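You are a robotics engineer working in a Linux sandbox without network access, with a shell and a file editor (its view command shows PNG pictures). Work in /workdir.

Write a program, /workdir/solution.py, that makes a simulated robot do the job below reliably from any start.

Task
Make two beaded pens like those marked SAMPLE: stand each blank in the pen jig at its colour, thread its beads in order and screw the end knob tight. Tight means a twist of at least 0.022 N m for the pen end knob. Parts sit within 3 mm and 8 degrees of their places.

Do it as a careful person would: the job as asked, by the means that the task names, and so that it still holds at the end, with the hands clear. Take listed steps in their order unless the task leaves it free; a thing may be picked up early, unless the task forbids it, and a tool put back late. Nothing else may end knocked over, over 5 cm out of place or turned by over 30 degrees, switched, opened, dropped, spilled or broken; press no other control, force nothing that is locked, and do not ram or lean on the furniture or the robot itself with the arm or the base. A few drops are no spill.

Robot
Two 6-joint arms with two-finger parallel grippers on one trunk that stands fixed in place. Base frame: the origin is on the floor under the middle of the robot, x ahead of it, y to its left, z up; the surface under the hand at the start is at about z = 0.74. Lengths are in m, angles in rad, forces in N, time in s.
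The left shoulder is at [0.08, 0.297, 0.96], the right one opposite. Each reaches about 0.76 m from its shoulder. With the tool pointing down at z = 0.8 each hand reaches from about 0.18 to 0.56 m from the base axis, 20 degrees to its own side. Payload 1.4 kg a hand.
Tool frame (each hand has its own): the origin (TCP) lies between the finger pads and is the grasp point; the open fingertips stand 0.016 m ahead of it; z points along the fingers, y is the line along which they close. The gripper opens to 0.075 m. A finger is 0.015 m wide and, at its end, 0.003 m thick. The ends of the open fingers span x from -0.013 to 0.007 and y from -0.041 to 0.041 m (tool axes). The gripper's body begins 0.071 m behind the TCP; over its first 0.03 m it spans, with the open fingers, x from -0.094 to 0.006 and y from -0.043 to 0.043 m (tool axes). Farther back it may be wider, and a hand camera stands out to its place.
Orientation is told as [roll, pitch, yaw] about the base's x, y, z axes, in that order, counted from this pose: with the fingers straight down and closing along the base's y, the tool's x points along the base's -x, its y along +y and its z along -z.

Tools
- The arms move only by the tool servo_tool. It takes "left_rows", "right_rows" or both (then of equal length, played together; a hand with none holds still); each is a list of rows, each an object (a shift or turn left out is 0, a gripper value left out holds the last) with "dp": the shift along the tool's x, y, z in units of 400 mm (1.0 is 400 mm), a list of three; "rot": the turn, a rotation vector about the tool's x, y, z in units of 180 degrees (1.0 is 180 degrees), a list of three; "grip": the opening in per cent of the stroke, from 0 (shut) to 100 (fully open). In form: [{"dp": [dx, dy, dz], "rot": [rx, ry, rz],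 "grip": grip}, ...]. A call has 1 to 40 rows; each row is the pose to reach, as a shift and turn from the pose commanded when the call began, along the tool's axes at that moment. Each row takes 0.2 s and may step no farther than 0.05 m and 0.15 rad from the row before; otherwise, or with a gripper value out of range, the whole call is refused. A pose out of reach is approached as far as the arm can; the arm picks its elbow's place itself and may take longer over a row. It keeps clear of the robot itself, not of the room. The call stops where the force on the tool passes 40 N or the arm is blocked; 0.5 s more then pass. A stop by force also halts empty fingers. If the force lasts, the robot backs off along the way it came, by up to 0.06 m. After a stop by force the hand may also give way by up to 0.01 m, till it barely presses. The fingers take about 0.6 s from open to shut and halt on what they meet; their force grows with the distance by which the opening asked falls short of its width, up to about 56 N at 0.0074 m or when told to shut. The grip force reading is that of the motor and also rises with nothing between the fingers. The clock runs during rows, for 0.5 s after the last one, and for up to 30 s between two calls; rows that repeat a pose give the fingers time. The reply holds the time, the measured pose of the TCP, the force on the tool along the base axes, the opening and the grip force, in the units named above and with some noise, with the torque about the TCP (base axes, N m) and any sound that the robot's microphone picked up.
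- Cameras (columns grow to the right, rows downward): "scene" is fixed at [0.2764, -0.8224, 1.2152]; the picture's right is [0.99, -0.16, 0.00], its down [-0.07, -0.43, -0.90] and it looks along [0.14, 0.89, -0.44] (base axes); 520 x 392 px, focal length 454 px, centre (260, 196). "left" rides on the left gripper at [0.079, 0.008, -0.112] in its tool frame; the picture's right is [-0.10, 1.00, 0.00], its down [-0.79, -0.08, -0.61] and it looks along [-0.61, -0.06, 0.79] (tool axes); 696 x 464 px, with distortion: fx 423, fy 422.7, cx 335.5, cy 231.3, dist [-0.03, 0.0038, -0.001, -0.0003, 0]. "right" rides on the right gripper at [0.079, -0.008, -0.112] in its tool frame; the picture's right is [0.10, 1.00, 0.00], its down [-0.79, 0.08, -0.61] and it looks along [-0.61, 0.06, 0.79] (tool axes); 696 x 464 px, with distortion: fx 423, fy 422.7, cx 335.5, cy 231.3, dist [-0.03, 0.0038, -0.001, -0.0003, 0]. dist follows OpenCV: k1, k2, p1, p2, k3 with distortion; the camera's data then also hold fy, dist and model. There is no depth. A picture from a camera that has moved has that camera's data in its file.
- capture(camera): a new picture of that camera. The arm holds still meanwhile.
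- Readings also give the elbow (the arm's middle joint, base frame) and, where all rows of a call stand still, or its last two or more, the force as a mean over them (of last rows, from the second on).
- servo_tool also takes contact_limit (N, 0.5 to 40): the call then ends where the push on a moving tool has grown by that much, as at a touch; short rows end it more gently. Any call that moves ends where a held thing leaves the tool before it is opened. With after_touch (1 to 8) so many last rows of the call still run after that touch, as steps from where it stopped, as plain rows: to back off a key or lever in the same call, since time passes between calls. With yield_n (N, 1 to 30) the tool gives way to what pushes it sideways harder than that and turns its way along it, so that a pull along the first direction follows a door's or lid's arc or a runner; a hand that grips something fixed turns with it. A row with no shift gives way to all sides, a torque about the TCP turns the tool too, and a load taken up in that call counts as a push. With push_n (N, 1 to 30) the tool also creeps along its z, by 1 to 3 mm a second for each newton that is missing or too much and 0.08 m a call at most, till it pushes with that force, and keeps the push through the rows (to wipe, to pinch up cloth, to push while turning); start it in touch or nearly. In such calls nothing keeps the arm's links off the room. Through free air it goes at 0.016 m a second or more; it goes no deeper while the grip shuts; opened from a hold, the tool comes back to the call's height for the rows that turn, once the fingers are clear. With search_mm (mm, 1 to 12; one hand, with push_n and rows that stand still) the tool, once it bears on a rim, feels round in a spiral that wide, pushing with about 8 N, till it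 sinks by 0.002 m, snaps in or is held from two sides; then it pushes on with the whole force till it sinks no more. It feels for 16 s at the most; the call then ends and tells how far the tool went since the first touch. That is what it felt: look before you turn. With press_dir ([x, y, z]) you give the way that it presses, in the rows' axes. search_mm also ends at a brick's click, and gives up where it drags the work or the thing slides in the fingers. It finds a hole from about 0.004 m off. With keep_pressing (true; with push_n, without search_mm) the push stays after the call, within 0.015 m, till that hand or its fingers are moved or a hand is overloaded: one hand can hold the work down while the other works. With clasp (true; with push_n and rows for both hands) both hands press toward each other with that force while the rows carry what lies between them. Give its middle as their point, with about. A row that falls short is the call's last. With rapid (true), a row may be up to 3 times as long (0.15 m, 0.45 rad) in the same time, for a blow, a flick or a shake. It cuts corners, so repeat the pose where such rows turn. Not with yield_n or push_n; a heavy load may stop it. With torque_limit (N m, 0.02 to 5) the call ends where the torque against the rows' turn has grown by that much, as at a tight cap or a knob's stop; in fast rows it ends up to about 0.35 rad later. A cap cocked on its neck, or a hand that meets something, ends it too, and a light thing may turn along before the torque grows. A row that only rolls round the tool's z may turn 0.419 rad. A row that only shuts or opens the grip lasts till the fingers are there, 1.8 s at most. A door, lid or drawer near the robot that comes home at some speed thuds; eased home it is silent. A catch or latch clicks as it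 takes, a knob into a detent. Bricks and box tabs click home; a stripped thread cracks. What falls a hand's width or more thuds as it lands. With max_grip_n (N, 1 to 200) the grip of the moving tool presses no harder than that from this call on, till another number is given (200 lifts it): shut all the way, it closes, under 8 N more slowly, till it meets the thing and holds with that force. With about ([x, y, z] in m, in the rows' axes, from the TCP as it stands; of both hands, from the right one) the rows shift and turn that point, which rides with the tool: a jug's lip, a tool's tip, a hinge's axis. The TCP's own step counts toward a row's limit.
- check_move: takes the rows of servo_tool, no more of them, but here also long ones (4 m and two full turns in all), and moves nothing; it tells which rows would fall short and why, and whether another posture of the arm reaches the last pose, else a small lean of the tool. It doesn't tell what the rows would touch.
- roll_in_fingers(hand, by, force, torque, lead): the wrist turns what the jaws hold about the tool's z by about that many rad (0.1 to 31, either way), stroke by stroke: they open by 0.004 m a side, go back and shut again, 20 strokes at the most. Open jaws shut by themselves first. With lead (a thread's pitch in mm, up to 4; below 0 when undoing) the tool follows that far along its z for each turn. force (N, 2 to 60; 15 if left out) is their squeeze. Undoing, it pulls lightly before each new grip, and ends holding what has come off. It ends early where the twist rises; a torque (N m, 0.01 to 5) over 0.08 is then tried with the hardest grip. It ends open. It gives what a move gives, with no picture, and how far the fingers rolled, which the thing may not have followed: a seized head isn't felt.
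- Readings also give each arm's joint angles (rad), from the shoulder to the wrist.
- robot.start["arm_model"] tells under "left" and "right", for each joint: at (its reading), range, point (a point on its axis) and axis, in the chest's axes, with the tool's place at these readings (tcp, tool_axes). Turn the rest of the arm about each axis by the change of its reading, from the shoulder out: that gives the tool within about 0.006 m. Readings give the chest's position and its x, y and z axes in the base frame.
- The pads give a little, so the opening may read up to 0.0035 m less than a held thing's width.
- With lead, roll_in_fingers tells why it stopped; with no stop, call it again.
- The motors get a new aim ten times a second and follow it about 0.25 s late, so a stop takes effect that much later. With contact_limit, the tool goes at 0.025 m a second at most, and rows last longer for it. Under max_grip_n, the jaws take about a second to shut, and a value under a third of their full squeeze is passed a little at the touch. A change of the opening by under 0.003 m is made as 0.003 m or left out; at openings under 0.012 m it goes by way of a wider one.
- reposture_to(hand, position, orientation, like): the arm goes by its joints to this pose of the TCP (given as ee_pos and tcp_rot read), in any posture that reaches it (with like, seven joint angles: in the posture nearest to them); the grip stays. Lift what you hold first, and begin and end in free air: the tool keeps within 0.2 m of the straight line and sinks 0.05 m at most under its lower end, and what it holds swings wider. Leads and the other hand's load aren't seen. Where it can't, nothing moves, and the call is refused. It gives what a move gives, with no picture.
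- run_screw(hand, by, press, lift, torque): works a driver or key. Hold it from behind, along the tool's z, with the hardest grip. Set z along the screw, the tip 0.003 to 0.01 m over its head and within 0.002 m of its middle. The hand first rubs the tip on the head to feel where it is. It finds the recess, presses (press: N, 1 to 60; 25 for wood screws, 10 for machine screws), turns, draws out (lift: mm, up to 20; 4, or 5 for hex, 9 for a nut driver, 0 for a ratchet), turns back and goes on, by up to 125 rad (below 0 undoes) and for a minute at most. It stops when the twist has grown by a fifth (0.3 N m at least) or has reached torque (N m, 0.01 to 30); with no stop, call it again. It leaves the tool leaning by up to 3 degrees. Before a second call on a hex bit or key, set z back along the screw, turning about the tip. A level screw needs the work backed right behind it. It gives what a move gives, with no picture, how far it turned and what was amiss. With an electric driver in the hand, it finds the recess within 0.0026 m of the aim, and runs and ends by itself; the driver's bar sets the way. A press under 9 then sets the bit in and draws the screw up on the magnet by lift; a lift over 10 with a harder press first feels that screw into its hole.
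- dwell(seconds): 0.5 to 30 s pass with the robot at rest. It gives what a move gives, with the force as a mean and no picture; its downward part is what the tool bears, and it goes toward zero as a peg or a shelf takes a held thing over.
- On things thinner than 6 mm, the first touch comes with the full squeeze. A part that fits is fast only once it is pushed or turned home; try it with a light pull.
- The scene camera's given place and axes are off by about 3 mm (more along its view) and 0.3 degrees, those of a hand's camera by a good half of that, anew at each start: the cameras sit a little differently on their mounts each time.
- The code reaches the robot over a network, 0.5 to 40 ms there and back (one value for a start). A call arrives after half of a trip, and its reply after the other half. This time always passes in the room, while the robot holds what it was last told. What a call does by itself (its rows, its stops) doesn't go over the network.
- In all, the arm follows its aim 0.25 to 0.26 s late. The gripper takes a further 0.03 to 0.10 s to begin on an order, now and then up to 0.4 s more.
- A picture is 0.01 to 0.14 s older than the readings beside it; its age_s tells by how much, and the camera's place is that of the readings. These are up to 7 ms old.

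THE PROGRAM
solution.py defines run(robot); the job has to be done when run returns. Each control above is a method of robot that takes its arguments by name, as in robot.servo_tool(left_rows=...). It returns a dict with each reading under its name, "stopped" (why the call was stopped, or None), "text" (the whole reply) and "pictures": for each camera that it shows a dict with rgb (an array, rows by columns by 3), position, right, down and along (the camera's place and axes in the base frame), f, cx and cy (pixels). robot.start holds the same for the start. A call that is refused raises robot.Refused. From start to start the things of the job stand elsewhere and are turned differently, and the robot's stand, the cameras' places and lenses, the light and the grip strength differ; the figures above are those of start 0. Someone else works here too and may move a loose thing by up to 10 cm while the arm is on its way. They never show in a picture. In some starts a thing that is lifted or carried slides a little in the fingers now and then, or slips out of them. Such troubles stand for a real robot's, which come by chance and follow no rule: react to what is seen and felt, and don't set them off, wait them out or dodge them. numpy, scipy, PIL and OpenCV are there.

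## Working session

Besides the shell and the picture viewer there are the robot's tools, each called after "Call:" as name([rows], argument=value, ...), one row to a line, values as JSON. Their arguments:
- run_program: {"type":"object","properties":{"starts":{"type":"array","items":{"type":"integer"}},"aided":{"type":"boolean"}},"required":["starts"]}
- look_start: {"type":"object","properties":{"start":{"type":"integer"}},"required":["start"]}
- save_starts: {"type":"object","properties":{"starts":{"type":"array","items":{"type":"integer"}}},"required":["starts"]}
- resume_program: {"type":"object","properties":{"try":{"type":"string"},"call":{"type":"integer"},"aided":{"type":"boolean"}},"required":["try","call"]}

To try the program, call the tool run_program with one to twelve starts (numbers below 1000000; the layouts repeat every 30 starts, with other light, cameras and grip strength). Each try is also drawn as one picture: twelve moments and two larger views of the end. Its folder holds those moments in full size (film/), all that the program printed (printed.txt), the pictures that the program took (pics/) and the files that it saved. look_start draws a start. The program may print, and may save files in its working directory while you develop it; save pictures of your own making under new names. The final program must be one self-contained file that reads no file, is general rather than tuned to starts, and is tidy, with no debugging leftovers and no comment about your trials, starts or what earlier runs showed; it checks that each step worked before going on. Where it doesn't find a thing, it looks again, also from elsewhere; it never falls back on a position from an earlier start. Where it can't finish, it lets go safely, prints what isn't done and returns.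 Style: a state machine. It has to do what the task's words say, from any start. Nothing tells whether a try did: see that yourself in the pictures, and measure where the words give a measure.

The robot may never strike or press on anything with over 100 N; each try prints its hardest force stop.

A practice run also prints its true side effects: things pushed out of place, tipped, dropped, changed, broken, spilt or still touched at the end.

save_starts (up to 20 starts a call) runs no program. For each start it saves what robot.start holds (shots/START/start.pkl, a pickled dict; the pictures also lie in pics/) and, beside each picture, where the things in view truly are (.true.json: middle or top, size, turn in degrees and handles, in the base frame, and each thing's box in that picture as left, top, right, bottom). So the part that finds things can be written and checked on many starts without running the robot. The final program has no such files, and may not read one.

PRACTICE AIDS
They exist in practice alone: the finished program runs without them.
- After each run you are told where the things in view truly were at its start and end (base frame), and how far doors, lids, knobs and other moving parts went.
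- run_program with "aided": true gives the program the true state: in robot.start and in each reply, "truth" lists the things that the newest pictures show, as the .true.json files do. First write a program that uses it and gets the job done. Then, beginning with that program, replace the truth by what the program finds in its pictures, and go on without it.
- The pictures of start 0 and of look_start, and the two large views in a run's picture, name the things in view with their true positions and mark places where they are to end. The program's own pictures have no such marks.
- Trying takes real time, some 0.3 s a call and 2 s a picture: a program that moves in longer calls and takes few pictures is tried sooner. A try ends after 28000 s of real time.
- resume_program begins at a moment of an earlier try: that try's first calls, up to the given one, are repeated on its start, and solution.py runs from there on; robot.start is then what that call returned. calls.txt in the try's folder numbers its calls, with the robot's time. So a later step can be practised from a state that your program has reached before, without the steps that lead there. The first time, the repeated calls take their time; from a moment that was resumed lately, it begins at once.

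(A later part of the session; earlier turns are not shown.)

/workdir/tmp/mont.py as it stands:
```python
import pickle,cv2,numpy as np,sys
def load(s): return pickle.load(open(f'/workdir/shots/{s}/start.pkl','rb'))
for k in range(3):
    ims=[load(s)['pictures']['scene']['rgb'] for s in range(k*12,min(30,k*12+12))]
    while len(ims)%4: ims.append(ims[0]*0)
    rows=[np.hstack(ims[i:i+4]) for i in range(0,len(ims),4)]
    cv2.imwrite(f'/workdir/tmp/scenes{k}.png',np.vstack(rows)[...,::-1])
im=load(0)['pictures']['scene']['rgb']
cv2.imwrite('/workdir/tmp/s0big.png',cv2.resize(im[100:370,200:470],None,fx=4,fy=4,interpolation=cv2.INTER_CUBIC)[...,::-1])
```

```bash
cd /workdir && cat src/70_plan.py; cat dev/xp.py; cat dev/data.py; cat dev/tplan.py dev/tscene.py; cat solution.py
```

```text
# ---------------------------------------------------------------- planning

GRIP = np.array([0.001, 0.0, 0.0095])       # where a held part sits between the pads
PITCHES = np.arange(20, 101, 5) * DEG       # at which the fingers can bring a part to the jig
BLANK_HOLDS = (0.023, 0.062, 0.09)          # on the barrel, and on the rod if that is out of reach
YAW_STEP = 7 * DEG
BACK_OFF = 0.04


def holding(point, R):
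    return Pose(point - R @ GRIP, R)


def ahead(R):
    """The level direction in which a tool with these axes faces."""
    return unit(np.cross(R[:, 1], UP))


def headings(hand, pitch, points, space, gap, theirs):
    """The headings from which a hand can bring its grip to these points and back off from the last, each with its merit."""
    radial = heading(points[0] - hand.base)
    found = {}
    for turn in np.arange(-15, 16) * YAW_STEP:
        R = attitude(radial + turn, pitch)
        joints = [hand.joints_for(holding(point, R), 0.1) for point in points]
        if all(q is not None for q in joints):
            spheres = hand.spheres(joints[-1], gap)
            room = min(space.clearance(np.vstack([spheres, spheres - np.r_[BACK_OFF * ahead(R), 0]])),
                       separation(spheres, theirs) - 0.006)
            if room > 0.005:
                found[radial + turn] = 25 * min(room, 0.02) + 2 * min(0.4, *map(hand.freedom, joints)) - 0.3 * abs(turn)
    return found


def longest_stroke(yaws):
    """The first and the last heading of the longest clockwise run, of at most a third of a turn."""
    runs = [(first, last) for i, last in enumerate(yaws) for steps, first in enumerate(yaws[i:i + 18])
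            if first - last < (steps + 0.5) * YAW_STEP]
    return max(runs, key=lambda run: run[0] - run[1] - 0.01 * abs(sum(run) / 2 - np.mean(yaws)), default=(0, 0))


@dataclass
class Grasp:
    hand: Hand
    pose: Pose                  # of the tool, measured from the part's origin along the base axes
    width: float
    end: int                    # the end of the part that goes first
    delivery: np.ndarray        # the tool's axes at the jig; None where the part has to be set down first
    gap: float = FULL_GAP


class Planner:
    """Chooses hands and poses that reach and keep clear of everything."""

    def __init__(self, rig, scene):
        self.rig, self.scene = rig, scene

    def resting(self, hand):
        other = self.rig.other(hand)
        return other.spheres(other.rest, FULL_GAP)

    def delivery(self, hand, pitch, name, kind, hold):
        """The merit of the best way to bring a part to its pen at this pitch, and the tool's axes; None if there is none."""
        low = STANDING + hold if kind.blank else TIP + kind.height / 2 - (0.004 if kind is KNOB else 0.02)
        points = [self.scene.on_axis(name, low + rise) for rise in (0.075 if kind.blank else 0.045, 0)]
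        found = headings(hand, pitch, points, Space(self.scene.tall_solids(name)), 0.036, self.resting(hand))
        if not found:
            return None
        if kind is not KNOB:
            yaw = max(found, key=found.get)
            return found[yaw], attitude(yaw, pitch)
        first, last = longest_stroke(list(found))
        return (min(first - last, 1.6) + 0.3 * found[first], attitude(first, pitch)) if first - last > 0.9 else None

    @staticmethod
    def closing_axes(part):
        """The directions across the bore along which the fingers can close on a part."""
        if part.kind.square:
            axes = [sign * part.pose.R[:, i] for i in (0, 1) for sign in (-1, 1)]
        else:
            flat = unit(np.cross(part.axis, UP + [1e-3, 0, 0]))
            axes = [rot_exp(turn * part.axis) @ flat for turn in np.arange(0, 360, 10) * DEG]
        return [axis for axis in axes if abs(axis[2]) < 0.45]

    def direct_options(self, part, name):
        """Grasps with which the part can go straight to its pen, each with its merit."""
        deliveries = {}
        for y, end, pitch in itertools.product(self.closing_axes(part), part.kind.bores or (-1,), PITCHES):
            up = -end * part.axis
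            R = np.array([np.cross(y, up), y, up]).T @ attitude(0, pitch)
            for hand, hold in itertools.product(self.rig.hands, BLANK_HOLDS if part.kind.blank else (0,)):
                option = self.option(hand, part, R, hold, end)
                if option:
                    key = hand, pitch, name, part.kind, hold
                    if key not in deliveries:
                        deliveries[key] = self.delivery(*key)
                    if deliveries[key]:
                        yield option[0] + deliveries[key][0], dataclasses.replace(option[1], delivery=deliveries[key][1])

    def any_options(self, part):
        """All grasps that may lift the part, each with its merit."""
        axes = self.closing_axes(part)
        if part.kind.points is BALL:
            axes = [rot_z(turn)[:, 1] for turn in np.arange(0, 360, 15) * DEG]
        elif abs(part.axis[2]) < 0.6 and not part.kind.blank:
            axes += [part.axis, -part.axis]
        for y, pitch, hand in itertools.product(axes, np.arange(-30, 61, 5) * DEG, self.rig.hands):
            forward = unit(np.cross(y, UP))
            option = self.option(hand, part, np.array([forward, y, np.cross(forward, y)]).T @ attitude(0, pitch), 0, -1)
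            if option:
                yield option

    def option(self, hand, part, R, hold, end):
        """A grasp and its merit, if it is within reach."""
        pose = holding(hold * part.axis, R)
        q = hand.solve(pose.shifted(part.pose.p)) if R[2, 2] < -0.15 else None
        if q is None or hand.freedom(q) < 0.08:
            return None
        on_rod = hold > BLANK_COLLAR
        width = 0.003 if on_rod else np.ptp(part.kind.points @ part.pose.R.T @ R[:, 1])
        pitch = math.atan2(R[:, 2] @ ahead(R), -R[2, 2])
        merit = (2 * min(hand.freedom(q), 0.35) - 0.5 * abs(pitch - (1.0 if part.kind.blank and part.upright else 0.45))
                 - 0.15 * abs(wrap(heading(ahead(R)) - heading(part.pose.p - hand.base))) - 2 * abs(R[2, 1]) - 15 * hold)
        return merit, Grasp(hand, pose, width, end, None)

    def fit_in(self, grasp, part, space, slack, stretch):
        """The grasp, raised till the open fingers have slack all round; None if they would lose their hold first."""
        hand, R = grasp.hand, grasp.pose.R
        corners = part.kind.points @ part.pose.R.T
        reach = corners @ R[:, 1]
        most = 2 * MM if part.kind.blank else corners[reach > reach.max() - 0.5 * MM, 2].max() + stretch
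        gap = grasp.width + 2 * slack + (0.016 if part.kind.blank else 0.004)
        floor = self.scene.supports(part.pose.p)
        lowest = part.pose.p[2] + corners[:, 2].min()
        origin = part.pose.p + UP * (0 if part.kind.blank else floor[np.argmin(abs(floor - lowest))] - lowest)
        joints = [hand.joints_for(grasp.pose.shifted(origin + rise * UP), 0.06) for rise in (0, lift_of(part))]
        if any(q is None for q in joints):
            return None
        spheres = hand.spheres(joints[0], gap)
        spheres[:, 3] += 4 * MM * (spheres[:, 3] > 0.0095)
        if separation(spheres, self.resting(hand)) < 0.02:
            return None
        spheres = spheres[(space.distances(spheres).min(1) < 0.008) | (spheres[:, 2] - spheres[:, 3] < TABLE + 0.002)]
        shaken = np.vstack([spheres + np.r_[slack * rot_z(turn) @ ahead(R), 0] for turn in np.arange(4) * 90 * DEG])
        for rise in np.arange(MM, most + 1e-6, 0.8 * MM):
            if not len(shaken) or space.clearance(shaken + [0, 0, rise, 0]) > 0.4 * MM:
                return dataclasses.replace(grasp, pose=grasp.pose.shifted(rise * UP), gap=gap)
        return None

    def in_sight(self, grasp, part):
        eye = (grasp.pose @ grasp.hand.mount).p + 0.02 * UP
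        beam = np.c_[part.pose.p + np.linspace(0.2, 0.9, 15)[:, None] * eye, np.full(15, 0.004)]
        return Space(self.scene.tall_solids(part)).clearance(beam, False) > 0

    def grasp(self, part, name, direct_only=False):
        """The best grasp of a part; a roomy one that needs a second grasp is preferred to a very tight direct one."""
        space = self.scene.space(part)
        ranked = {}
        for direct, slack, stretch in ((1, 5, 3), (1, 3, 3), (0, 4, 3), (1, 1.5, 4.5), (0, 1.5, 4.5), (1, 0.3, 6), (0, 0.3, 6)):
            if not direct and (direct_only or part.kind.blank and part.upright):
                continue
            if direct not in ranked:
                options = self.direct_options(part, name) if direct else self.any_options(part)
                ranked[direct] = [grasp for _, grasp in
                                  sorted(options, key=lambda option: -option[0] - 0.8 * self.in_sight(option[1], part))]
            for grasp in ranked[direct]:
                grasp = self.fit_in(grasp, part, space, slack * MM, stretch * MM)
                if grasp:
                    return grasp
        return None

    def set_down(self, hand, held, name):
        """A tool pose that rests the held part on a free spot, if possible so that it can go to its pen from there."""
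        space = self.scene.space()
        spots = np.array([(x, y, TABLE + 0.002, 0) for x in np.arange(0.27, 0.46, 0.015) for y in np.arange(-0.2, 0.21, 0.02)])
        worth = np.minimum(space.distances(spots).min(1), 0.06) - 0.15 * norm(spots[:, :2] - [0.35, 0])
        tool = hand.pose
        part = tool @ held.pose
        options = []
        for up in [UP] + [sign * part.R[:, i] for sign in (-1, 1) for i in ((0, 1, 2) if held.kind.square else (2,))]:
            for spot, turn in itertools.product(spots[np.argsort(-worth)[:30:6], :2], np.arange(0, 360, 20) * DEG):
                R = rot_z(turn) @ swing(up, UP) @ part.R
                placed = Part(held.kind, Pose(np.r_[spot, TABLE - (held.kind.points @ R[2]).min()], R))
                pose = placed.pose @ held.pose.inverse()
                joints = [hand.joints_for(pose.shifted(rise * UP), 0.1) for rise in (0.004, 0.06)]
                if all(q is not None for q in joints) and not (held.kind.blank and placed.upright):
                    spheres = hand.spheres(joints[0], 0.04)[:-len(hand.load) or None]
                    room = min(space.clearance(spheres, False), separation(spheres, self.resting(hand)) - 0.02)
                    if room > 0.006 and space.clearance(spheres) > 0:
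                        merit = (placed.upright - 2 * held.kind.unsteadiness(R[None])[0] + 20 * min(room, 0.03)
                                 + min(hand.freedom(joints[0]), 0.4))
                        options.append((merit, pose, placed))
        if not options:
            raise Setback(f'no free spot for the {held.kind.name}')
        options.sort(key=lambda option: -option[0])
        good = (option for option in options[:36:3] if self.grasp(option[2], name, direct_only=True))
        return next(good, options[0])[1:]

    def screwing(self, name):
        """The hand that turns the knob, its pitch and stroke, and the pose in which the other holds the barrel."""
        space = Space(self.scene.tall_solids(name))
        knob = [self.scene.on_axis(name, TIP + rise) for rise in (0.035, 0.002)]
        barrel = self.scene.on_axis(name, STANDING + 0.021)
        options = []
        for worker, pitch in itertools.product(self.rig.hands, np.array([65, 75]) * DEG):
            holder = self.rig.other(worker)
            holds = headings(holder, pitch, [barrel], space, 0.034, self.resting(holder))
            for yaw in sorted(holds, key=holds.get)[::-1][:8:2]:
                hold = holding(barrel + 0.003 * ahead(attitude(yaw, pitch)), attitude(yaw, pitch))
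                q = holder.joints_for(hold)
                if q is None:
                    continue
                for slope in np.array([25, 35, 45, 60]) * DEG:
                    first, last = longest_stroke(list(headings(worker, slope, knob, space, 0.03, holder.spheres(q, 0.034))))
                    options.append((first - last + 0.5 * holds[yaw] - 0.4 * abs(slope - 0.6), worker, slope, first, last, hold))
        options = [option for option in options if option[3] - option[4] > 0.5]
        if not options:
            raise Setback(f'no room to screw the {name} pen tight')
        return max(options, key=lambda option: option[0])[1:]


def lift_of(part):
    """How far a part is raised to get it clear of its place."""
    return 0.075 if part.kind.blank else 0.05
import sys,pickle,os;sys.path.insert(0,'/workdir/dev')
from data import *
def setup(robot,calib,state=None):
    rig=Rig(robot)
    for h,(m,o,t) in zip(rig.hands,pickle.load(open(calib,'rb'))): h.mount,h.offsets,h.shift=m,o,t
    if state:
        for h,(q,l) in zip(rig.hands,pickle.load(open(state,'rb'))): h.told=q;h.load=l
    return rig
def save(rig): pickle.dump([(h.told,h.load) for h in rig.hands],open('state.pkl','wb'))
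def solids0():
    S=[Solid(.497,-.04,.74,.79,0,.06,.13),Solid(.647,-.21,.74,.785,0,.06,.13),Solid(.647,-.175,.74,.922,.012),Solid(.647,-.245,.74,.922,.012),
       Solid(.617,.176,.74,.78,0,.12,.055,-69*DEG),Solid(.405,.174,.74,.771,0,.18,.095,-85*DEG),Solid(.48,-.25,.74,.765,0,.18,.095,-90*DEG)]
    return S
def pen(x,y): return [Solid(x,y,.74,.835,.007),Solid(x,y,.74,.92,.002)]
def watch(rig,h,target,space,near=None,dist=.16,elev=(15,25,35),prefer=None):
    """pose of h so that its camera looks at target"""
    o=rig.other(h);theirs=o.spheres(o.told if near is None else near,o.gap);best=None
    for az in np.arange(-180,180,10)*DEG:
        for el in elev:
          for off in(0.1,.25):
            d=np.array([np.cos(az)*np.cos(el*DEG),np.sin(az)*np.cos(el*DEG),-np.sin(el*DEG)])
            R=attitude(az,(90-37.7-el)*DEG+off);P=Pose(target-d*dist-R@h.mount.p,R);q=h.joints_for(P,.08)
            if q is None:continue
            S=h.spheres(q,.075);c=min(space.clearance(S),separation(S,theirs)-.01)
            if c<.012:continue
            sc=abs(np.sin(az-prefer))+min(c,.03)*5-el*.005
            if best is None or sc>best[0]:best=(sc,q,az/DEG,el,c)
    print('watch',None if best is None else best[2:]);return None if best is None else best[1]
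VIEWS=[]
def snap(rig,h,tag):
    r=rig.robot.capture(camera=h.name);v=View(r['pictures'][h.name],h.name,rig.hands);v.tag=tag;v.truth=r.get('truth');VIEWS.append(v)
    cv2.imwrite(f'{len(VIEWS):02d}_{tag}.png',v.rgb[::-1,::-1,::-1]);pickle.dump(VIEWS,open('views.pkl','wb'));return v
def tr(v,name):
    return [(t['centre'],t['tilt'],t['yaw'],t['foot_top_z']) for t in v.truth if name in t['name']]
def st(rig,h,tag=''):
    r=rig.reply;print(tag,'pos',h.pose.p*1000,'err',(h.pose.p-h.aim.p)*1000,'F',r[h.name+'_contact_force'],'T',r[h.name+'_wrist_torque'],'gap',h.gap,r[h.name+'_grip_force'],r['stopped'] or '',r.get('sound') or '')
def where(v,name,near):
    c=[t for t in v.truth if name in t['name']]
    return min(c,key=lambda t:norm(np.array(t['centre'])-near)) if c else None
def pick(rig,h,c,yaw,pitch,width,space,local=(0.001,0,.009),force=15):
    A=attitude(yaw*DEG,pitch*DEG);G=Pose(np.array(c)-A@local,A);gap=width+.014
    print('clear',Space().clearance(h.spheres(h.joints_for(G),gap)))
    rig.travel(h,h.joints_for(G.shifted(.045*UP)),space,gap);snap(rig,h,'above')
    rig.glide(h,G.shifted(.012*UP),step=.005);e=h.pose.p-h.aim.p;snap(rig,h,'near');st(rig,h,'near')
    rig.glide(h,G.shifted(-e),step=.003);st(rig,h,'at');print(' miss',(h.pose.p-G.p)*1000);snap(rig,h,'at')
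    rig.grip(h,0,max_grip_n=force);st(rig,h,'grip')
    rig.glide(h,G.shifted(.05*UP));v=snap(rig,h,'lifted');return v
def thread(rig,h,name,hh,tip,yaw,pitch,space,off=(0,0),depth=.03,local=(0.001,0,.009),release=True):
    o=rig.other(h);A=attitude(yaw*DEG,pitch*DEG);goal=tip+(hh+.004)*UP+np.r_[off,0];P=Pose(goal-A@local,A)
    rig.travel(h,h.joints_for(P.shifted(.025*UP)),space)
    q=next(rig.viewpoints(o,tip,space,lambda d,r:abs(np.sin(heading(d)-yaw*DEG-np.sign(wrap(heading(d)-yaw*DEG))*.35))-2*r,(.2,.23,.26,.32),np.radians([5,15,28]),h.joints_for(P)))
    rig.travel(o,q,space)
    for k in range(5):
        rig.glide(h,P.shifted(.015*UP),P.shifted(.015*UP),P,step=.008);v=snap(rig,h,'own');w=snap(rig,o,'side');t=where(v,name,goal) or where(w,name,goal)
        e=np.array(t['centre'])-goal;print('off',e*1000,t['tilt'],h.pose.local(t['centre'])*1000)
        if norm(e[:2])<.0008:break
        P=P.shifted(-e*.8)
    rig.glide(h,P.shifted(-.012*UP),step=.002,contact_limit=5);st(rig,h,'in');v=snap(rig,h,'own');w=snap(rig,o,'side');print(tr(w,name),tr(w,'pink pen'))
    if not release: return P
    rig.glide(h,P.shifted(-depth*UP),step=.004,contact_limit=5);st(rig,h,'deep');w=snap(rig,o,'side');print(tr(w,name),tr(w,'pink pen'))
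    rig.grip(h,h.gap+.014);w=snap(rig,o,'side');print(tr(w,name),tr(w,'pink pen'))
    rig.glide(h,h.aim.shifted(-.04*unit(level(A[:,2]))+.01*UP))
def capture_test(rig,h,name,hh,tip,yaw,pitch,space,offs,local=(0.001,0,.009)):
    A=attitude(yaw*DEG,pitch*DEG);goal=tip+(hh+.004)*UP;fw=unit(level(A[:,2]));lf=np.cross(UP,fw)
    rig.travel(h,h.joints_for(Pose(goal-A@local+.025*UP,A)),space);corr=np.zeros(3)
    for a,b in offs:
        v=snap(rig,h,'own');t=where(v,name,goal);loc=h.pose.local(t['centre']);want=goal+(a*fw+b*lf)*MM;P=Pose(want-A@loc,A)
        for k in range(4):
            rig.glide(h,P.shifted(corr+.016*UP),P.shifted(corr+.016*UP),step=.02);rig.glide(h,P.shifted(corr),step=.004)
            e=h.pose.apply(loc)-want;corr-=.8*e
            if norm(e[:2])<.0005:break
        v=snap(rig,h,'hover');t=where(v,name,goal);e0=h.pose.apply(loc)-goal
        top=h.aim;tr_=[]
        for d in(.006,.012,.018):
            s=rig.glide(h,top.shifted(-d*UP),step=.002);e=h.pose.apply(loc)-goal;tr_.append(np.round([e@fw*1e3,e@lf*1e3,e[2]*1e3+4,rig.reply[h.name+'_contact_force'][2]],1).tolist())
        v=snap(rig,h,'down');t=where(v,name,goal);b_=where(v,'pink pen',goal)
        print((a,b),'hover',np.round([e0@fw*1e3,e0@lf*1e3],1),tr_,'bead',t['centre'],t['tilt'],'blank',b_ and (b_['centre'],b_['tilt']),s or '')
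        rig.glide(h,top.shifted(.016*UP),step=.005)
    return Pose(goal-A@loc+corr,A)
def pick(rig,h,c,yaw,pitch,width,space,local=(-0.001,0,.008),force=20):
    A=attitude(yaw*DEG,pitch*DEG);G=Pose(np.array(c)-A@local,A);gap=width+.014
    rig.travel(h,h.joints_for(G.shifted(.045*UP)),space,gap);snap(rig,h,'above')
    rig.settle(h,G.shifted(.022*UP),.001);snap(rig,h,'near');e=h.pose.p-h.aim.p
    rig.glide(h,G.shifted(-e),step=.008);print(' miss',(h.pose.p-G.p)*1000);snap(rig,h,'at')
    rig.grip(h,0,max_grip_n=force);st(rig,h,'grip')
    rig.glide(h,G.shifted(.05*UP));v=snap(rig,h,'lifted');return v
def put(rig,h,name,hh,tip,yaw,pitch,space,deep=.03,dip=.01):
    A=attitude(yaw*DEG,pitch*DEG);goal=tip+(hh+.003)*UP;fw=unit(level(A[:,2]));lf=np.cross(UP,fw)
    rig.travel(h,h.joints_for(Pose(goal-A@[0,0,.009]+.025*UP,A)),space)
    for k in range(4):
        v=snap(rig,h,'own');t=where(v,name,goal);loc=h.pose.local(t['centre']);b=where(v,'pink pen',goal)
        if b: goal[:2]=tip[:2]+2*(np.array(b['centre'][:2])-tip[:2])*.7
        P=Pose(goal-A@loc,A);rig.settle(h,P,.0005);snap(rig,h,'hover');e0=h.pose.apply(loc)-goal
        rig.dip(h,dip);e=h.pose.apply(loc)-goal;v=snap(rig,h,'down');t=where(v,name,goal)
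        print(name,'hover',np.array([e0@fw,e0@lf,e0[2]+.003])*1e3,'dip',np.array([e@fw,e@lf,e[2]+.003])*1e3,t['centre'],t['tilt'],tr(v,'pink pen'))
        if e[2]+.003<-.003 or not deep:break
        rig.glide(h,P.shifted(.016*UP))
    if deep:
        rig.glide(h,P.shifted(-deep*UP),step=.005);rig.grip(h,h.gap+.014);rig.glide(h,h.aim.shifted(-.04*fw+.01*UP))
    return P,loc
def tipof(v,hole):
    c=[t for t in v.truth if ('bead' in t['name'] or 'blank' in t['name']) and 'board' not in t['name'] and 'holder' not in t['name'] and norm(np.array(t['centre'][:2])-hole[:2])<.006 and t['centre'][2]<.9]
    w=np.array([(t['centre'][2]-.77)/(.91-.77) for t in c]);d=np.array([np.array(t['centre'][:2])-hole[:2] for t in c])
    return np.r_[hole[:2]+(w@d)/(w@w),.91] if c else hole
def put(rig,h,name,hh,hole,yaw,pitch,space,deep=.03,dip=.011):
    A=attitude(yaw*DEG,pitch*DEG);goal=hole+(hh+.003)*UP;fw=unit(level(A[:,2]));lf=np.cross(UP,fw)
    rig.travel(h,h.joints_for(Pose(goal-A@[0,0,.009]+.025*UP,A)),space)
    for k in range(6):
        v=snap(rig,h,'own');t=where(v,name,goal);loc=h.pose.local(t['centre']);goal=tipof(v,hole)+(hh+.003)*UP
        P=Pose(goal-A@loc,A);rig.settle(h,P,.0005);snap(rig,h,'hover');e0=h.pose.apply(loc)-goal
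        top=h.aim;rig.glide(h,top.shifted(-dip*UP),step=.002);e=h.pose.apply(loc)-goal;v=snap(rig,h,'down');t=where(v,name,goal);off=np.array(t['centre'])-tipof(v,hole)
        print(name,'hover',np.array([e0@fw,e0@lf,e0[2]+.003])*1e3,'down',np.array([e@fw,e@lf,e[2]+.003])*1e3,t['centre'],t['tilt'],'off',off*1e3,rig.reply[h.name+'_contact_force'])
        if off[2]-hh<(-.0015 if deep else -.0005) and norm(off[:2])<.003:break
        rig.glide(h,P.shifted(.016*UP))
    if deep:
        rig.glide(h,top.shifted(-deep*UP),step=.005);snap(rig,h,'deep');rig.grip(h,h.gap+.014);rig.glide(h,h.aim.shifted(-.04*fw+.01*UP))
    return P,loc
import sys,pickle,glob,os;sys.path.insert(0,'/workdir/dev')
from pens import *
np.set_printoptions(precision=2,suppress=True,linewidth=200)
def surveys():
    return sorted(glob.glob('/workdir/runs/01[01]_start*/survey.pkl'),key=lambda f:int(f.split('start')[1].split('/')[0]))
def load(f,cache=True):
    c=f.replace('survey.pkl','calib.pkl')
    views,truth=pickle.load(open(f,'rb'))
    hands=[Hand(n,np.array([0,0,.96])) for n in('left','right')]
    if cache and os.path.exists(c):
        for h,(m,o,t) in zip(hands,pickle.load(open(c,'rb'))): h.mount,h.offsets,h.shift=m,o,t
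    else:
        for h in hands: fit_mount(h,[v for v in views if v.name==h.name])
        for v in views:v.place(hands)
        fit_offsets(hands,views);pickle.dump([(h.mount,h.offsets,h.shift) for h in hands],open(c,'wb'))
    for v in views:v.place(hands)
    for h in hands: fit_gain(h,[v for v in views if v.name==h.name])
    for v in views:v.place(hands);v.bal=v.balanced()
    return hands,views,truth
def num(f): return int(f.split('start')[1].split('/')[0])
def sheet(ims,cols,out,sc=1):
    ims=[cv2.resize(i,None,fx=sc,fy=sc,interpolation=cv2.INTER_AREA if sc<1 else cv2.INTER_CUBIC) if sc!=1 else i for i in ims]
    ims=[np.dstack([i]*3) if i.ndim==2 else i for i in ims]
    H=max(i.shape[0] for i in ims);W=max(i.shape[1] for i in ims)
    ims=[cv2.copyMakeBorder(np.uint8(np.clip(i,0,255)),0,H-i.shape[0]+1,0,W-i.shape[1]+1,0) for i in ims]
    while len(ims)%cols: ims.append(ims[0]*0)
    cv2.imwrite(out,np.vstack([np.hstack(ims[i:i+cols]) for i in range(0,len(ims),cols)])[...,::-1])
def crop(v,c,mm=.022,n=110,im=None):
    p=v.project(np.array(c));s=v.scale(np.array(c))*mm
    g=np.stack(np.meshgrid(np.linspace(1,-1,n),np.linspace(1,-1,n)),-1)*s+p
    return cv2.remap(v.bal*1.15 if im is None else im,g.astype(np.float32),None,cv2.INTER_CUBIC)

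def kind_of(name):
    return KNOB if 'knob' in name else next((k for k in BEADS if k.name in name),None)
def overlay(patch,pose,n=160):
    im=cv2.resize(np.uint8(np.clip(patch.rgb*1.2*(.6+.4*patch.area[...,1:2]),0,255)),(n,n),interpolation=cv2.INTER_CUBIC);s=n/patch.rgb.shape[0]
    c=patch.frame.local(pose.p[None]);A=(patch.frame.R.T@pose.R)[None];m,r,_=patch.outline(c,A)
    for p in (m+r)[0]:
        x,y=np.int32((p+.5)*s)
        if 0<=x<n and 0<=y<n: im[y,x]=(0,255,0)
    for e in patch.kind.bores:
        mo=c+e*patch.kind.height/2*A[:,:,2]
        if -e*A[0,:,2]@unit(mo[0])>0: cv2.drawMarker(im,tuple(np.int32((patch.pixels(mo)[0]+.5)*s).tolist()),(0,255,255),cv2.MARKER_CROSS,4)
    return im
import sys;sys.path.insert(0,'/workdir/dev')
from data import *
import time
KINDS={k.name:k for k in BEADS+[KNOB]+list(BLANKS.values())}
REC={'pink':['cream ball','gold spacer','red book','gold spacer','pink ball','end knob'],'teal':['purple cube','yellow daisy','white barrel','gold spacer','green ball','end knob']}
class R:
    def __init__(s): s.hands=[Hand(n,np.array([0,0,.96])) for n in('left','right')]
    def other(s,h): return s.hands[1] if h is s.hands[0] else s.hands[0]
def desc(g):
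    if g is None: return 'NONE'
    def yp(R): return f'{heading(ahead(R))/DEG:.0f}/{math.atan2(R[:,2]@ahead(R),-R[2,2])/DEG:.0f}'
    return f'{g.hand.name[0]}{yp(g.pose.R)} g{(g.gap-g.width)*1e3:.0f} z{g.pose.apply(GRIP)[2]*1e3:.0f}>'+('RELAY' if g.delivery is None else yp(g.delivery))
if __name__=='__main__':
  for n in sys.argv[1:]:
    sc,parts=pickle.load(open(f'/workdir/tmp/scene{n}.pkl','rb'));sc.parts=[Part(KINDS[k],p,q) for k,p,q in parts];rig=R();pl=Planner(rig,sc);out=[];t0=time.time()
    for name,k in [(n_,n_+' blank') for n_ in BLANKS]+[(n_,k) for n_ in REC for k in REC[n_]]:
        c=[p for p in sc.parts if p.kind.name==k]
        if not c: out.append(k+' missing');continue
        p=max(c,key=lambda p:p.quality);g=pl.grasp(p,name);out.append(k.split()[0][:4]+':'+desc(g));sc.parts.remove(p)
        if 'blank' in k: sc.pens[name]=[]
        else: sc.pens[name].append(p.kind)
        if k=='end knob':
            w,sl,a,b,h=pl.screwing(name);out.append(f'[{w.name[0]} p{sl/DEG:.0f} {a/DEG:.0f}..{b/DEG:.0f} hold {heading(ahead(h.R))/DEG:.0f}]')
    print(n,'y%.2f'%sc.holes['pink'][1],'t%.0f'%(time.time()-t0),' | '.join(out))
import sys;sys.path.insert(0,'/workdir/dev')
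from data import *
import time
def draw(sc,low):
    im=np.uint8(np.clip(cv2.cvtColor(low,cv2.COLOR_HSV2RGB)*1.2,0,255));im=cv2.resize(im,None,fx=2,fy=2)
    def S(ss,col):
        for s in ss:
            c=(s.corners[:,:2]-GRID[0,0])/CELL*2+.5;cv2.polylines(im,[cv2.convexHull(np.int32(np.round(c[:,::-1])))],True,col,1)
    S(sc.fixtures+sc.holder+sc.boards,(0,255,255));S(sc.clutter,(255,0,0));S([s for p in sc.parts for s in p.solids],(0,255,0))
    return im[::-1,::-1]
def check(sc,truth):
    out=[];used=set()
    for t in truth:
        k=kind_of(t['name']) or next((b for n,b in BLANKS.items() if n+' pen' in t['name']),None);c=np.array(t['centre'])
        if 'board' in t['name']:
            d=min([norm(np.array([b.x,b.y])-c[:2]) for b in sc.boards],default=1)
            if d>.004:out.append(f'BOARD {d*1e3:.0f}')
        if not k:continue
        if 'blank' in t['name']:c=c-.033*UP
        ps=[p for p in sc.parts if p.kind is k and norm(p.pose.p-c)<.01]
        if not ps: out.append(f'MISSING {k.name} {c}');continue
        p=ps[0];used.add(id(p));tilt=angle_between(p.axis,UP)/DEG;T=t['tilt']
        if k is not KNOB:tilt=min(tilt,180-tilt);T=min(T,180-T)
        if norm(p.pose.p-c)>.004 or max(T,tilt)>3 or p.quality<(.75 if k is KNOB else .85 if k.blank else 1.15):out.append(f'{k.name[:5]} e={(p.pose.p-c)*1e3} tilt {tilt:.0f}/{T} q{p.quality:.2f}')
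    out+=[f'X {p.kind.name[:4]} {p.pose.p[:2]} q{p.quality:.2f}' for p in sc.parts if id(p) not in used and (p.quality>1 or p.pose.p[1]<.33)]
    return out
if __name__=='__main__':
  ims=[]
  for f in surveys():
    if len(sys.argv)>1 and str(num(f)) not in sys.argv[1:]:continue
    hands,views,truth=load(f);sc=Scene();t0=time.time()
    try: sc.find_fixtures(views)
    except Setback as e: print(num(f),e);continue
    t1=time.time();rec={n:sc.read_sample(n,views) for n in BLANKS};t2=time.time();sc.find_loose(views);t3=time.time()
    print(num(f),[''.join(k.name[0] for k in r) for r in rec.values()],len(sc.boards),check(sc,truth))
    def plain(p): return (p.kind.name,p.pose,p.quality)
    parts=sc.parts;sc.parts=[];pickle.dump((sc,[plain(p) for p in parts]),open(f'/workdir/tmp/scene{num(f)}.pkl','wb'));sc.parts=parts
    ims.append(draw(sc,mosaic(views,RIM,sc.tall_solids())))
  sheet(ims,2,f'tmp/a{sys.argv[1]}.png',.7)
import sys;sys.path.insert(0,'/workdir/dev')
from xp import *
def run(robot):
    rig=setup(robot,'/workdir/runs/010_start0/calib.pkl','/workdir/runs/019_start0/state.pkl');L,R=rig.hands
    tip=np.array([.497,-.005,.910])
    loc=np.array([0,0,.009]);last=[None,0]
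    def rep(tag):
        r=rig.reply;v=snap(rig,L,tag);k=where(v,'knob',tip);b=where(v,'pink pen',tip);p=where(v,'pink ball',tip)
        if k and b:
            rel=k['yaw']-b['yaw']
            if last[0] is not None:last[1]+=(rel-last[0]+180)%360-180
            last[0]=rel
        print(tag,'yaw %.0f'%(heading(L.pose.R[:,2])/DEG),'z %.1f'%(L.pose.apply(loc)[2]*1e3),'F',r['left_contact_force'],'Tz',r['left_wrist_torque'][2],r['right_wrist_torque'][2],'gap',L.gap,r['left_grip_force'],'knob',k and(k['centre'],k['yaw']),'blank',b and b['yaw'],'ball',p and p['yaw'],'rel',last[1],r['stopped'] or '',[l for l in r['text'].split('\n') if 'sound' in l or 'heard' in l])
        return k
    k=rep('start');c=np.array(k['centre'])
    def P(yaw,dz=0): A=attitude(yaw*DEG,35*DEG);return Pose(c+dz*UP-A@loc,A)
    def arc(a,b,dz=0,step=7,**o): 
        n=int(abs(b-a)/step)+1;return rig.send({L:[L.joints_for(P(y,dz),0) for y in np.linspace(a,b,n+1)]},**o)
    def stroke(tag,F,a=20,b=-85,**o):
        now=heading(L.aim.R[:,2])/DEG
        arc(now,a,.006);rig.glide(L,P(a,.001));rig.grip(L,0,max_grip_n=F);arc(a,b,.001,**o);rep(tag);rig.grip(L,.026)
    rig.glide(L,P(-85,.008))
    stroke('tight lim',8,torque_limit=.03);stroke('tight lim',8,torque_limit=.05)
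    for i in range(4):stroke('undo',10,-85,20)
    for i in range(6):stroke('lim',8,torque_limit=.03)
    for F in(4,8,12,16,22,30,45):stroke('F%d'%F,F)
    save(rig)
```

View /workdir/start0/pics/000_scene.png

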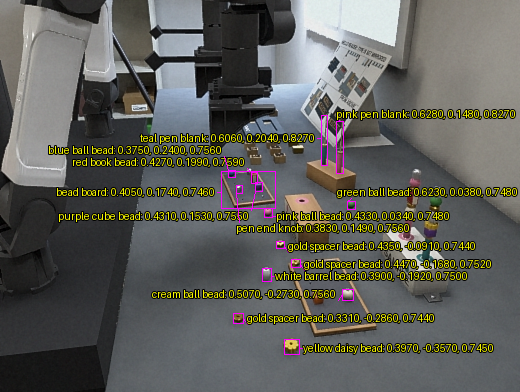

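```bash
cd /workdir && ls runs && ls runs/020* runs/019* | head -80; cat dev/mont.py dev/crop.py; tail -5 runs/020*/calls.txt | cut -c1-300
```

```text
002_start1
004_start0
005_start0
005_start1
005_start8
006_start0
006_start1
007_start0
007_start1
008_start0
009_start0
010_start0
011_start1
011_start10
011_start11
011_start16
011_start17
011_start18
011_start2
011_start22
011_start28
011_start5
011_start8
012_start0
013_start0
014_start0
015_start0
016_start0
017_start0
018_start0
019_start0
020_start0
runs/019_start0:
01_start.png
02_holder.png
03_held.png
04_turn.png
05_turn.png
06_turn.png
07_turn.png
08_turn.png
09_turn.png
10_turn.png
11_turn.png
12_turn.png
13_turn.png
14_turn.png
15_turn.png
16_turn.png
17_turn.png
18_turn.png
19_turn.png
20_turn.png
21_turn.png
22_turn.png
23_turn.png
24_turn.png
25_turn.png
26_end.png
calls.txt
film
film.png
pics
printed.txt
solution.py
state.pkl
views.pkl

runs/020_start0:
01_start.png
02_tight lim.png
03_tight lim.png
04_undo.png
05_undo.png
06_undo.png
07_undo.png
08_lim.png
09_lim.png
10_lim.png
11_lim.png
12_lim.png
13_lim.png
14_F4.png
15_F8.png
16_F12.png
17_F16.png
18_F22.png
19_F30.png
20_F45.png
calls.txt
film
film.png
pics
printed.txt
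solution.py
state.pkl
views.pkl
import sys,cv2,numpy as np
# mont.py out cols scale files...
out,cols,sc=sys.argv[1],int(sys.argv[2]),float(sys.argv[3]);ims=[]
for f in sys.argv[4:]:
    im=cv2.imread(f);im=cv2.resize(im,None,fx=sc,fy=sc,interpolation=cv2.INTER_CUBIC if sc>1 else cv2.INTER_AREA)
    cv2.putText(im,f.split('/')[-1][:-4],(4,16),0,.55,(0,255,255),1);ims.append(im)
H=max(i.shape[0] for i in ims);W=max(i.shape[1] for i in ims)
ims=[cv2.copyMakeBorder(i,0,H-i.shape[0],0,W-i.shape[1],0) for i in ims]
while len(ims)%cols: ims.append(ims[0]*0)
cv2.imwrite(out,np.vstack([np.hstack(ims[i:i+cols]) for i in range(0,len(ims),cols)]))
import sys,cv2,numpy as np
# crop.py out cols size scale file:x:y ...
out,cols,sz,sc=sys.argv[1],int(sys.argv[2]),int(sys.argv[3]),float(sys.argv[4]);ims=[]
for a in sys.argv[5:]:
    f,x,y=a.split(':');im=cv2.imread(f);im=cv2.getRectSubPix(im,(sz,sz),(int(x)-.5,int(y)-.5))
    im=cv2.resize(im,None,fx=sc,fy=sc,interpolation=cv2.INTER_CUBIC)
    cv2.putText(im,f.split('/')[-1][:-4],(4,16),0,.5,(0,255,255),1);ims.append(im)
while len(ims)%cols: ims.append(ims[0]*0)
cv2.imwrite(out,np.vstack([np.hstack(ims[i:i+cols]) for i in range(0,len(ims),cols)]))
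621 870.3 s servo_tool
622 871.6 s servo_tool
623 875.6 s servo_tool
624 875.6 s capture
625 876.5 s servo_tool
```

```bash
cd /workdir && for d in 012 013 014 015 016 017 018; do echo $d $(ls runs/${d}_start0 | grep png | tr '\n' ' '); done; cat runs/013_start0/solution.py; cat runs/012_start0/solution.py; cat runs/018_start0/solution.py; cat runs/019_start0/solution.py
```

```text
012 01_pre.png 02_at.png 03_grip.png 04_lift.png 05_over.png 06_side.png 07_side.png film.png
013 01_left.png 02_above.png 03_near.png 04_at.png 05_lifted.png film.png
014 01_left.png 02_above.png 03_near.png 04_at.png 05_lifted.png 06_own.png 07_side.png 08_own.png 09_side.png 10_own.png 11_side.png 12_own.png 13_side.png 14_own.png 15_side.png 16_own.png 17_side.png 18_side.png 19_side.png 20_above.png 21_near.png 22_at.png 23_lifted.png 24_own.png 25_side.png 26_own.png 27_side.png 28_own.png 29_side.png 30_own.png 31_side.png 32_side.png 33_side.png film.png
015 01_above.png 02_near.png 03_at.png 04_lifted.png 05_own.png 06_hover.png 07_down.png 08_own.png 09_hover.png 10_down.png 11_own.png 12_hover.png 13_down.png 14_own.png 15_hover.png 16_down.png 17_own.png 18_hover.png 19_down.png 20_own.png 21_hover.png 22_down.png 23_own.png 24_hover.png 25_down.png 26_own.png 27_hover.png 28_down.png 29_own.png 30_hover.png 31_down.png 32_own.png 33_hover.png 34_down.png 35_end.png film.png
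016 01_above.png 02_near.png 03_at.png 04_lifted.png 05_own.png 06_hover.png 07_down.png 08_own.png 09_hover.png 10_down.png 11_own.png 12_hover.png 13_down.png 14_own.png 15_hover.png 16_down.png 17_above.png 18_near.png 19_at.png 20_lifted.png 21_own.png 22_hover.png 23_down.png 24_own.png 25_hover.png 26_down.png 27_above.png 28_near.png 29_at.png 30_lifted.png 31_own.png 32_hover.png 33_down.png 34_side.png film.png
017 01_start.png 02_turn.png 03_turn.png 04_open.png 05_back.png 06_shut.png 07_half.png 08_turn.png 09_open.png 10_back.png 11_shut.png 12_half.png 13_turn.png 14_open.png 15_back.png 16_shut.png 17_half.png 18_turn.png 19_open.png 20_back.png 21_shut.png 22_half.png 23_turn.png 24_open.png 25_back.png 26_shut.png 27_half.png 28_turn.png film.png
018 01_above.png 02_near.png 03_at.png 04_lifted.png 05_own.png 06_hover.png 07_down.png 08_deep.png 09_above.png 10_near.png 11_at.png 12_lifted.png 13_own.png 14_hover.png 15_down.png 16_deep.png 17_above.png 18_near.png 19_at.png 20_lifted.png 21_mark.png 22_mark.png 23_own.png 24_hover.png 25_down.png 26_start.png 27_turn.png 28_turn.png 29_turn.png 30_open.png 31_back.png 32_shut.png 33_half.png 34_turn.png 35_open.png 36_back.png 37_shut.png 38_half.png 39_turn.png 40_open.png 41_back.png 42_shut.png 43_half.png 44_turn.png 45_open.png 46_back.png 47_shut.png 48_half.png 49_turn.png 50_open.png film.png
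import sys;sys.path.insert(0,'/workdir/dev')
from xp import *
def run(robot):
    rig=setup(robot,'/workdir/runs/010_start0/calib.pkl','/workdir/runs/012_start0/state.pkl');L,R=rig.hands
    space=Space(solids0()+pen(.606,.204)+pen(.497,-.005));tip=np.array([.497,-.005,.910])
    rig.grip(L,.03);rig.glide(L,L.aim.shifted(-.05*unit(level(L.aim.R[:,2]))));v=snap(rig,L,'left');print(tr(v,'pink pen'))
    rig.travel(R,R.rest,space);rig.travel(L,L.rest,space,.075)
    pick(rig,R,(.507,-.273,.756),5,30,.018,space);thread(rig,R,'cream',.008,tip,30,30,space)
    rig.travel(L,L.rest,space)
    pick(rig,R,(.331,-.286,.744),5,25,.016,space,local=(0.002,0,.0118));thread(rig,R,'gold',.004,tip,30,25,space,local=(0.002,0,.0118))
    save(rig)
import sys;sys.path.insert(0,'/workdir/dev')
from xp import *
def run(robot):
    rig=setup(robot,'/workdir/runs/010_start0/calib.pkl');L,R=rig.hands
    B=np.array([.628,.148,.817]);H=np.array([.497,-.005,.79])
    space=Space(solids0()+pen(.606,.204));full=Space(solids0()+pen(.606,.204)+pen(.628,.148))
    rig.travel(R,R.rest,full)
    A=attitude(-20*DEG,60*DEG);G=Pose(B-A[:,2]*.004,A);pre=G.shifted(-.05*unit(level(A[:,2]))+.01*UP)
    print(space.clearance(L.spheres(L.joints_for(G),.04)))
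    rig.travel(L,L.joints_for(pre),full,.04);v=snap(rig,L,'pre');st(rig,L,'pre')
    rig.glide(L,G);st(rig,L,'at');v=snap(rig,L,'at')
    rig.grip(L,0,max_grip_n=25);st(rig,L,'grip');v=snap(rig,L,'grip');print(tr(v,'pink pen'))
    print(rig.reply['text'])
    rig.glide(L,G.shifted(.075*UP),step=.005);st(rig,L,'lift');v=snap(rig,L,'lift');print(tr(v,'pink pen'),tr(v,'teal pen'))
    A=attitude(-30*DEG,60*DEG);P=Pose(H+(.817-.745+.012)*UP-A[:,2]*.004,A)
    rig.glide(L,P.shifted(.02*UP),step=.02);rig.glide(L,P);st(rig,L,'over');v=snap(rig,L,'over');print(tr(v,'pink pen'))
    q=watch(rig,R,H+.015*UP,space,prefer=-30*DEG,dist=.19);rig.travel(R,q,space);v=snap(rig,R,'side');print(tr(v,'pink pen'))
    for k in range(1):
        s=rig.glide(L,P.shifted(-.06*UP),step=.004,contact_limit=8);st(rig,L,'down');print(rig.reply['text']);v=snap(rig,R,'side');print(tr(v,'pink pen'))
    save(rig)
import sys;sys.path.insert(0,'/workdir/dev')
from xp import *
def run(robot):
    rig=setup(robot,'/workdir/runs/010_start0/calib.pkl','/workdir/runs/015_start0/state.pkl');L,R=rig.hands
    space=Space(solids0()+pen(.606,.204)+pen(.497,-.005)+[Solid(.497,-.005,.8,.905,.011)]);tip=np.array([.497,-.005,.910])
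    rig.travel(L,L.rest,space)
    pick(rig,R,(.435,-.091,.744),30,25,.016,space,local=(0.002,0,.0118));put(rig,R,'gold',.004,tip,34,25,space,deep=.018)
    rig.travel(R,R.rest,space)
    pick(rig,L,(.433,.034,.748),-35,30,.018,space);put(rig,L,'pink ball',.008,tip,-35,30,space,deep=.016)
    pick(rig,L,(.423,.244,.756),-8,35,.014,space,local=(0,0,.009));save(rig);print('holding knob');snap(rig,L,'mark');snap(rig,L,'mark')
    P,loc=put(rig,L,'knob',.008,tip,15,35,space,deep=0)
    def rep(tag):
        r=rig.reply;v=snap(rig,L,tag);k=where(v,'knob',tip);b=where(v,'pink pen',tip);p=where(v,'pink ball',tip)
        print(tag,'yaw %.1f'%(heading(L.pose.R[:,2])/DEG),'z %.1f'%(L.pose.apply(loc)[2]*1e3),'F',r['left_contact_force'],'gap',L.gap,'knob',k and(k['centre'],k['tilt'],k['yaw'],k['foot_top_z']),'blank',b and(b['tilt'],b['yaw']),'ball',p and p['yaw'],r['stopped'] or '',[l for l in r['text'].split('\n') if 'sound' in l or 'heard' in l])
        return k
    k=rep('start');c=np.array([.497,-.005,.9145])
    def P(yaw,dz=0): A=attitude(yaw*DEG,35*DEG);return Pose(c+dz*UP-A@loc,A)
    def arc(a,b,dz=0,step=6): 
        n=int(abs(b-a)/step)+1;return rig.send({L:[L.joints_for(P(y,dz),0) for y in np.linspace(a,b,n+1)]})
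    arc(15,-15,-.003);rep('turn');arc(-15,-50,-.003);rep('turn');arc(-50,-85,-.003);rep('turn')
    for s in range(4):
        rig.grip(L,.028);k=rep('open')
        if k['centre'][2]<.9:return
        arc(-85,15,.002);rep('back');rig.glide(L,P(15,-.002));rig.grip(L,0,max_grip_n=10);rep('shut');arc(15,-35,-.003);rep('half');arc(-35,-85,-.003);k=rep('turn')
    rig.grip(L,.028);k=rep('open')
    pickle.dump([(h.told,h.load) for h in rig.hands],open('state2.pkl','wb'))
import sys;sys.path.insert(0,'/workdir/dev')
from xp import *
def run(robot):
    rig=setup(robot,'/workdir/runs/010_start0/calib.pkl','/workdir/runs/018_start0/state2.pkl');L,R=rig.hands
    space=Space(solids0()+pen(.606,.204)+pen(.497,-.005)+[Solid(.497,-.005,.8,.905,.011)]);tip=np.array([.497,-.005,.910])
    loc=np.array([0,0,.009]);last=[None,0]
    def rep(tag):
        r=rig.reply;v=snap(rig,L,tag);k=where(v,'knob',tip);b=where(v,'pink pen',tip);p=where(v,'pink ball',tip)
        if k and b:
            rel=k['yaw']-b['yaw']
            if last[0] is not None:last[1]+=(rel-last[0]+180)%360-180
            last[0]=rel
        print(tag,'z %.1f'%(L.pose.apply(loc)[2]*1e3),'F',r['left_contact_force'],'Tz',r['left_wrist_torque'][2],r['right_wrist_torque'][2],'gap',L.gap,r['left_grip_force'],'knob',k and(k['centre'],k['tilt'],k['yaw'],k['foot_top_z']),'blank',b and(b['tilt'],b['yaw'],b['foot_top_z'][0]),'ball',p and p['yaw'],'rel',last[1],r['stopped'] or '',[l for l in r['text'].split('\n') if 'sound' in l or 'heard' in l])
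        return k
    k=rep('start')
    if k['centre'][2]<.914:return
    A=attitude(45*DEG,70*DEG);G=Pose(np.array([.497,-.005,.815])-A@[0,0,.007],A);fw=unit(level(A[:,2]))
    rig.travel(R,R.joints_for(G.shifted(-.04*fw)),space,.04);rig.glide(R,G,step=.005);st(rig,R,'hold');e=R.pose.p-G.p;rig.glide(R,G.shifted(-e));st(rig,R,'hold')
    rig.grip(R,0,max_grip_n=20);st(rig,R,'hold');snap(rig,R,'holder');k=rep('held')
    def P(yaw,dz=0): A=attitude(yaw*DEG,35*DEG);return Pose(c+dz*UP-A@loc,A)
    def arc(a,b,dz=0,step=7): 
        n=int(abs(b-a)/step)+1;return rig.send({L:[L.joints_for(P(y,dz),0) for y in np.linspace(a,b,n+1)]})
    same=0
    for s in range(45):
        c=np.array(k['centre'])
        arc(-85,20,.004);rig.glide(L,P(20,-.001));rig.grip(L,0,max_grip_n=6);arc(20,-85,-.002);b=last[1];k=rep('turn');rig.grip(L,.026)
        same+=abs(last[1]-b)<30
        if same>=3:break
    rep('end');save(rig)
```

```bash
cd /workdir && cat runs/010_start0/solution.py; cat runs/012_start0/printed.txt | cut -c1-220 | head -40
```

```text
import sys,time,os,pickle
sys.path.insert(0,'/workdir/dev')
from pens import *
np.set_printoptions(precision=2,suppress=True,linewidth=200)
def run(robot):
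    rig=Rig(robot);views=[];truth={}
    def T(r):
        for t in r.get('truth',[]) if isinstance(r.get('truth',[]),list) else r['truth']['things']:
            truth[(t['name'],tuple(np.round(t['centre'],2)))]=t
    print(type(robot.start.get('truth')))
    T(robot.start)
    n=len(SURVEY)
    def pose(h,i):
        x,y,z,yaw,pitch,roll=SURVEY[i%n];return h.solve(Pose(np.array([x,y*h.side,z]),attitude(*np.radians([yaw*h.side,pitch,roll*h.side]))))
    rig.move_together({rig.left:pose(rig.left,0)})
    for i in range(n):
        s=rig.move_together({rig.left:pose(rig.left,i),rig.right:pose(rig.right,i+7)})
        if s:print(s)
        for h in rig.hands:
            r=robot.capture(camera=h.name);T(r);views.append(View(r['pictures'][h.name],h.name,rig.hands))
    pickle.dump((views,list(truth.values())),open('survey.pkl','wb'))
    for h in rig.hands: fit_mount(h,[v for v in views if v.name==h.name])
    print(fit_offsets(rig.hands,views),len(truth))
    for h in rig.hands:print(h.offsets/DEG)
-0.008308769683563724
pre pos [579.51 169.22 831.86] err [1.8  2.9  2.93] F [-0.1, -0.3, 0.5] T [0.03, -0.02, 0.03] gap 0.04 0.1  
at pos [624.55 150.62 821.18] err [-0.15  1.4   2.25] F [-2.4, 1.0, -0.6] T [0.01, -0.11, -0.02] gap 0.04 0.1  
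grip pos [625.09 150.44 819.93] err [0.39 1.23 1.  ] F [-1.4, 0.0, 0.9] T [0.0, -0.01, -0.01] gap 0.011 24.9  
[([0.628, 0.149, 0.827], 0, -70.0, [0.745, 0.909])]
time: 9.9
left_ee_pos: [0.624, 0.1485, 0.8272]
left_tcp_rot: [-0.08, -1.091, -0.271]
left_contact_force: [-1.4, 0.0, 0.9]
left_mean force: [-1.17, 0.47, 0.79]
left_wrist_torque: [0.0, -0.01, -0.01]
left_finger_gap: 0.011
left_grip_force: 24.9
left_joint angles: [0.23, 0.782, 0.0, 1.77, -0.499, 1.456, -0.017]
left_elbow: [0.26, 0.253, 1.147]
right_ee_pos: [0.2894, -0.3309, 1.0004]
right_tcp_rot: [-0.005, -0.295, -0.002]
right_contact_force: [1.3, 0.0, 0.4]
right_mean force: [0.95, 0.6, 0.91]
right_wrist_torque: [-0.04, 0.02, -0.07]
right_finger_gap: 0.075
right_grip_force: 0.1
right_joint angles: [-0.134, -0.257, 0.0, 1.957, 1.148, 1.538, -0.127]
right_elbow: [0.0131, -0.2939, 1.2152]
left joints allow a turn about the tool's z of: [1.92, -2.094]
chest position: [0.0001, -0.0001, 0.96]
chest axes: [[1.0, 0.0, 0.0], [0.0, 1.0, 0.0], [0.0, 0.0, 1.0]]
lift pos [623.17 150.2  886.72] err [-1.54  0.99 -7.23] F [2.4, -0.4, -2.0] T [-0.03, -0.07, -0.03] gap 0.011 24.6  
[([0.626, 0.149, 0.893], 1, -70.0, [0.811, 0.975])] [([0.605, 0.205, 0.827], 0, -71.0, [0.745, 0.909])]
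over pos [495.49  -3.21 878.26] err [1.51 0.   2.32] F [0.3, 0.0, 2.8] T [0.05, 0.08, -0.02] gap 0.0108 24.8  
[([0.497, -0.005, 0.884], 1, -84.0, [0.802, 0.966])]
watch (np.float64(110.0), 15, np.float64(0.012062839006996092))
[([0.497, -0.005, 0.884], 1, -84.0, [0.802, 0.966])]
down pos [494.74  -3.24 822.3 ] err [0.58 0.82 0.  ] F [0.2, 0.8, 0.3] T [0.05, 0.0, 0.02] gap 0.0108 24.8 stopped in row 15 (left hand): the force on the tool changed by as much as was asked; the commanded pose now lies
time: 25.5
left_ee_pos: [0.4921, -0.0069, 0.828]
left_tcp_rot: [-0.091, -1.082, -0.438]
left_contact_force: [0.2, 0.8, 0.3]
left_wrist_torque: [0.05, 0.0, 0.02]
left_finger_gap: 0.0108
```

```bash
cd /workdir && rm -f tmp/a.png; python dev/mont.py tmp/a.png 3 0.75 runs/012_start0/0{1_pre,4_lift,5_over,6_side}.png runs/014_start0/0{3_near,6_own,7_side}.png runs/018_start0/{24_hover,25_down}.png runs/019_start0/{02_holder,03_held,26_end}.png
```

```text
(no output)
```

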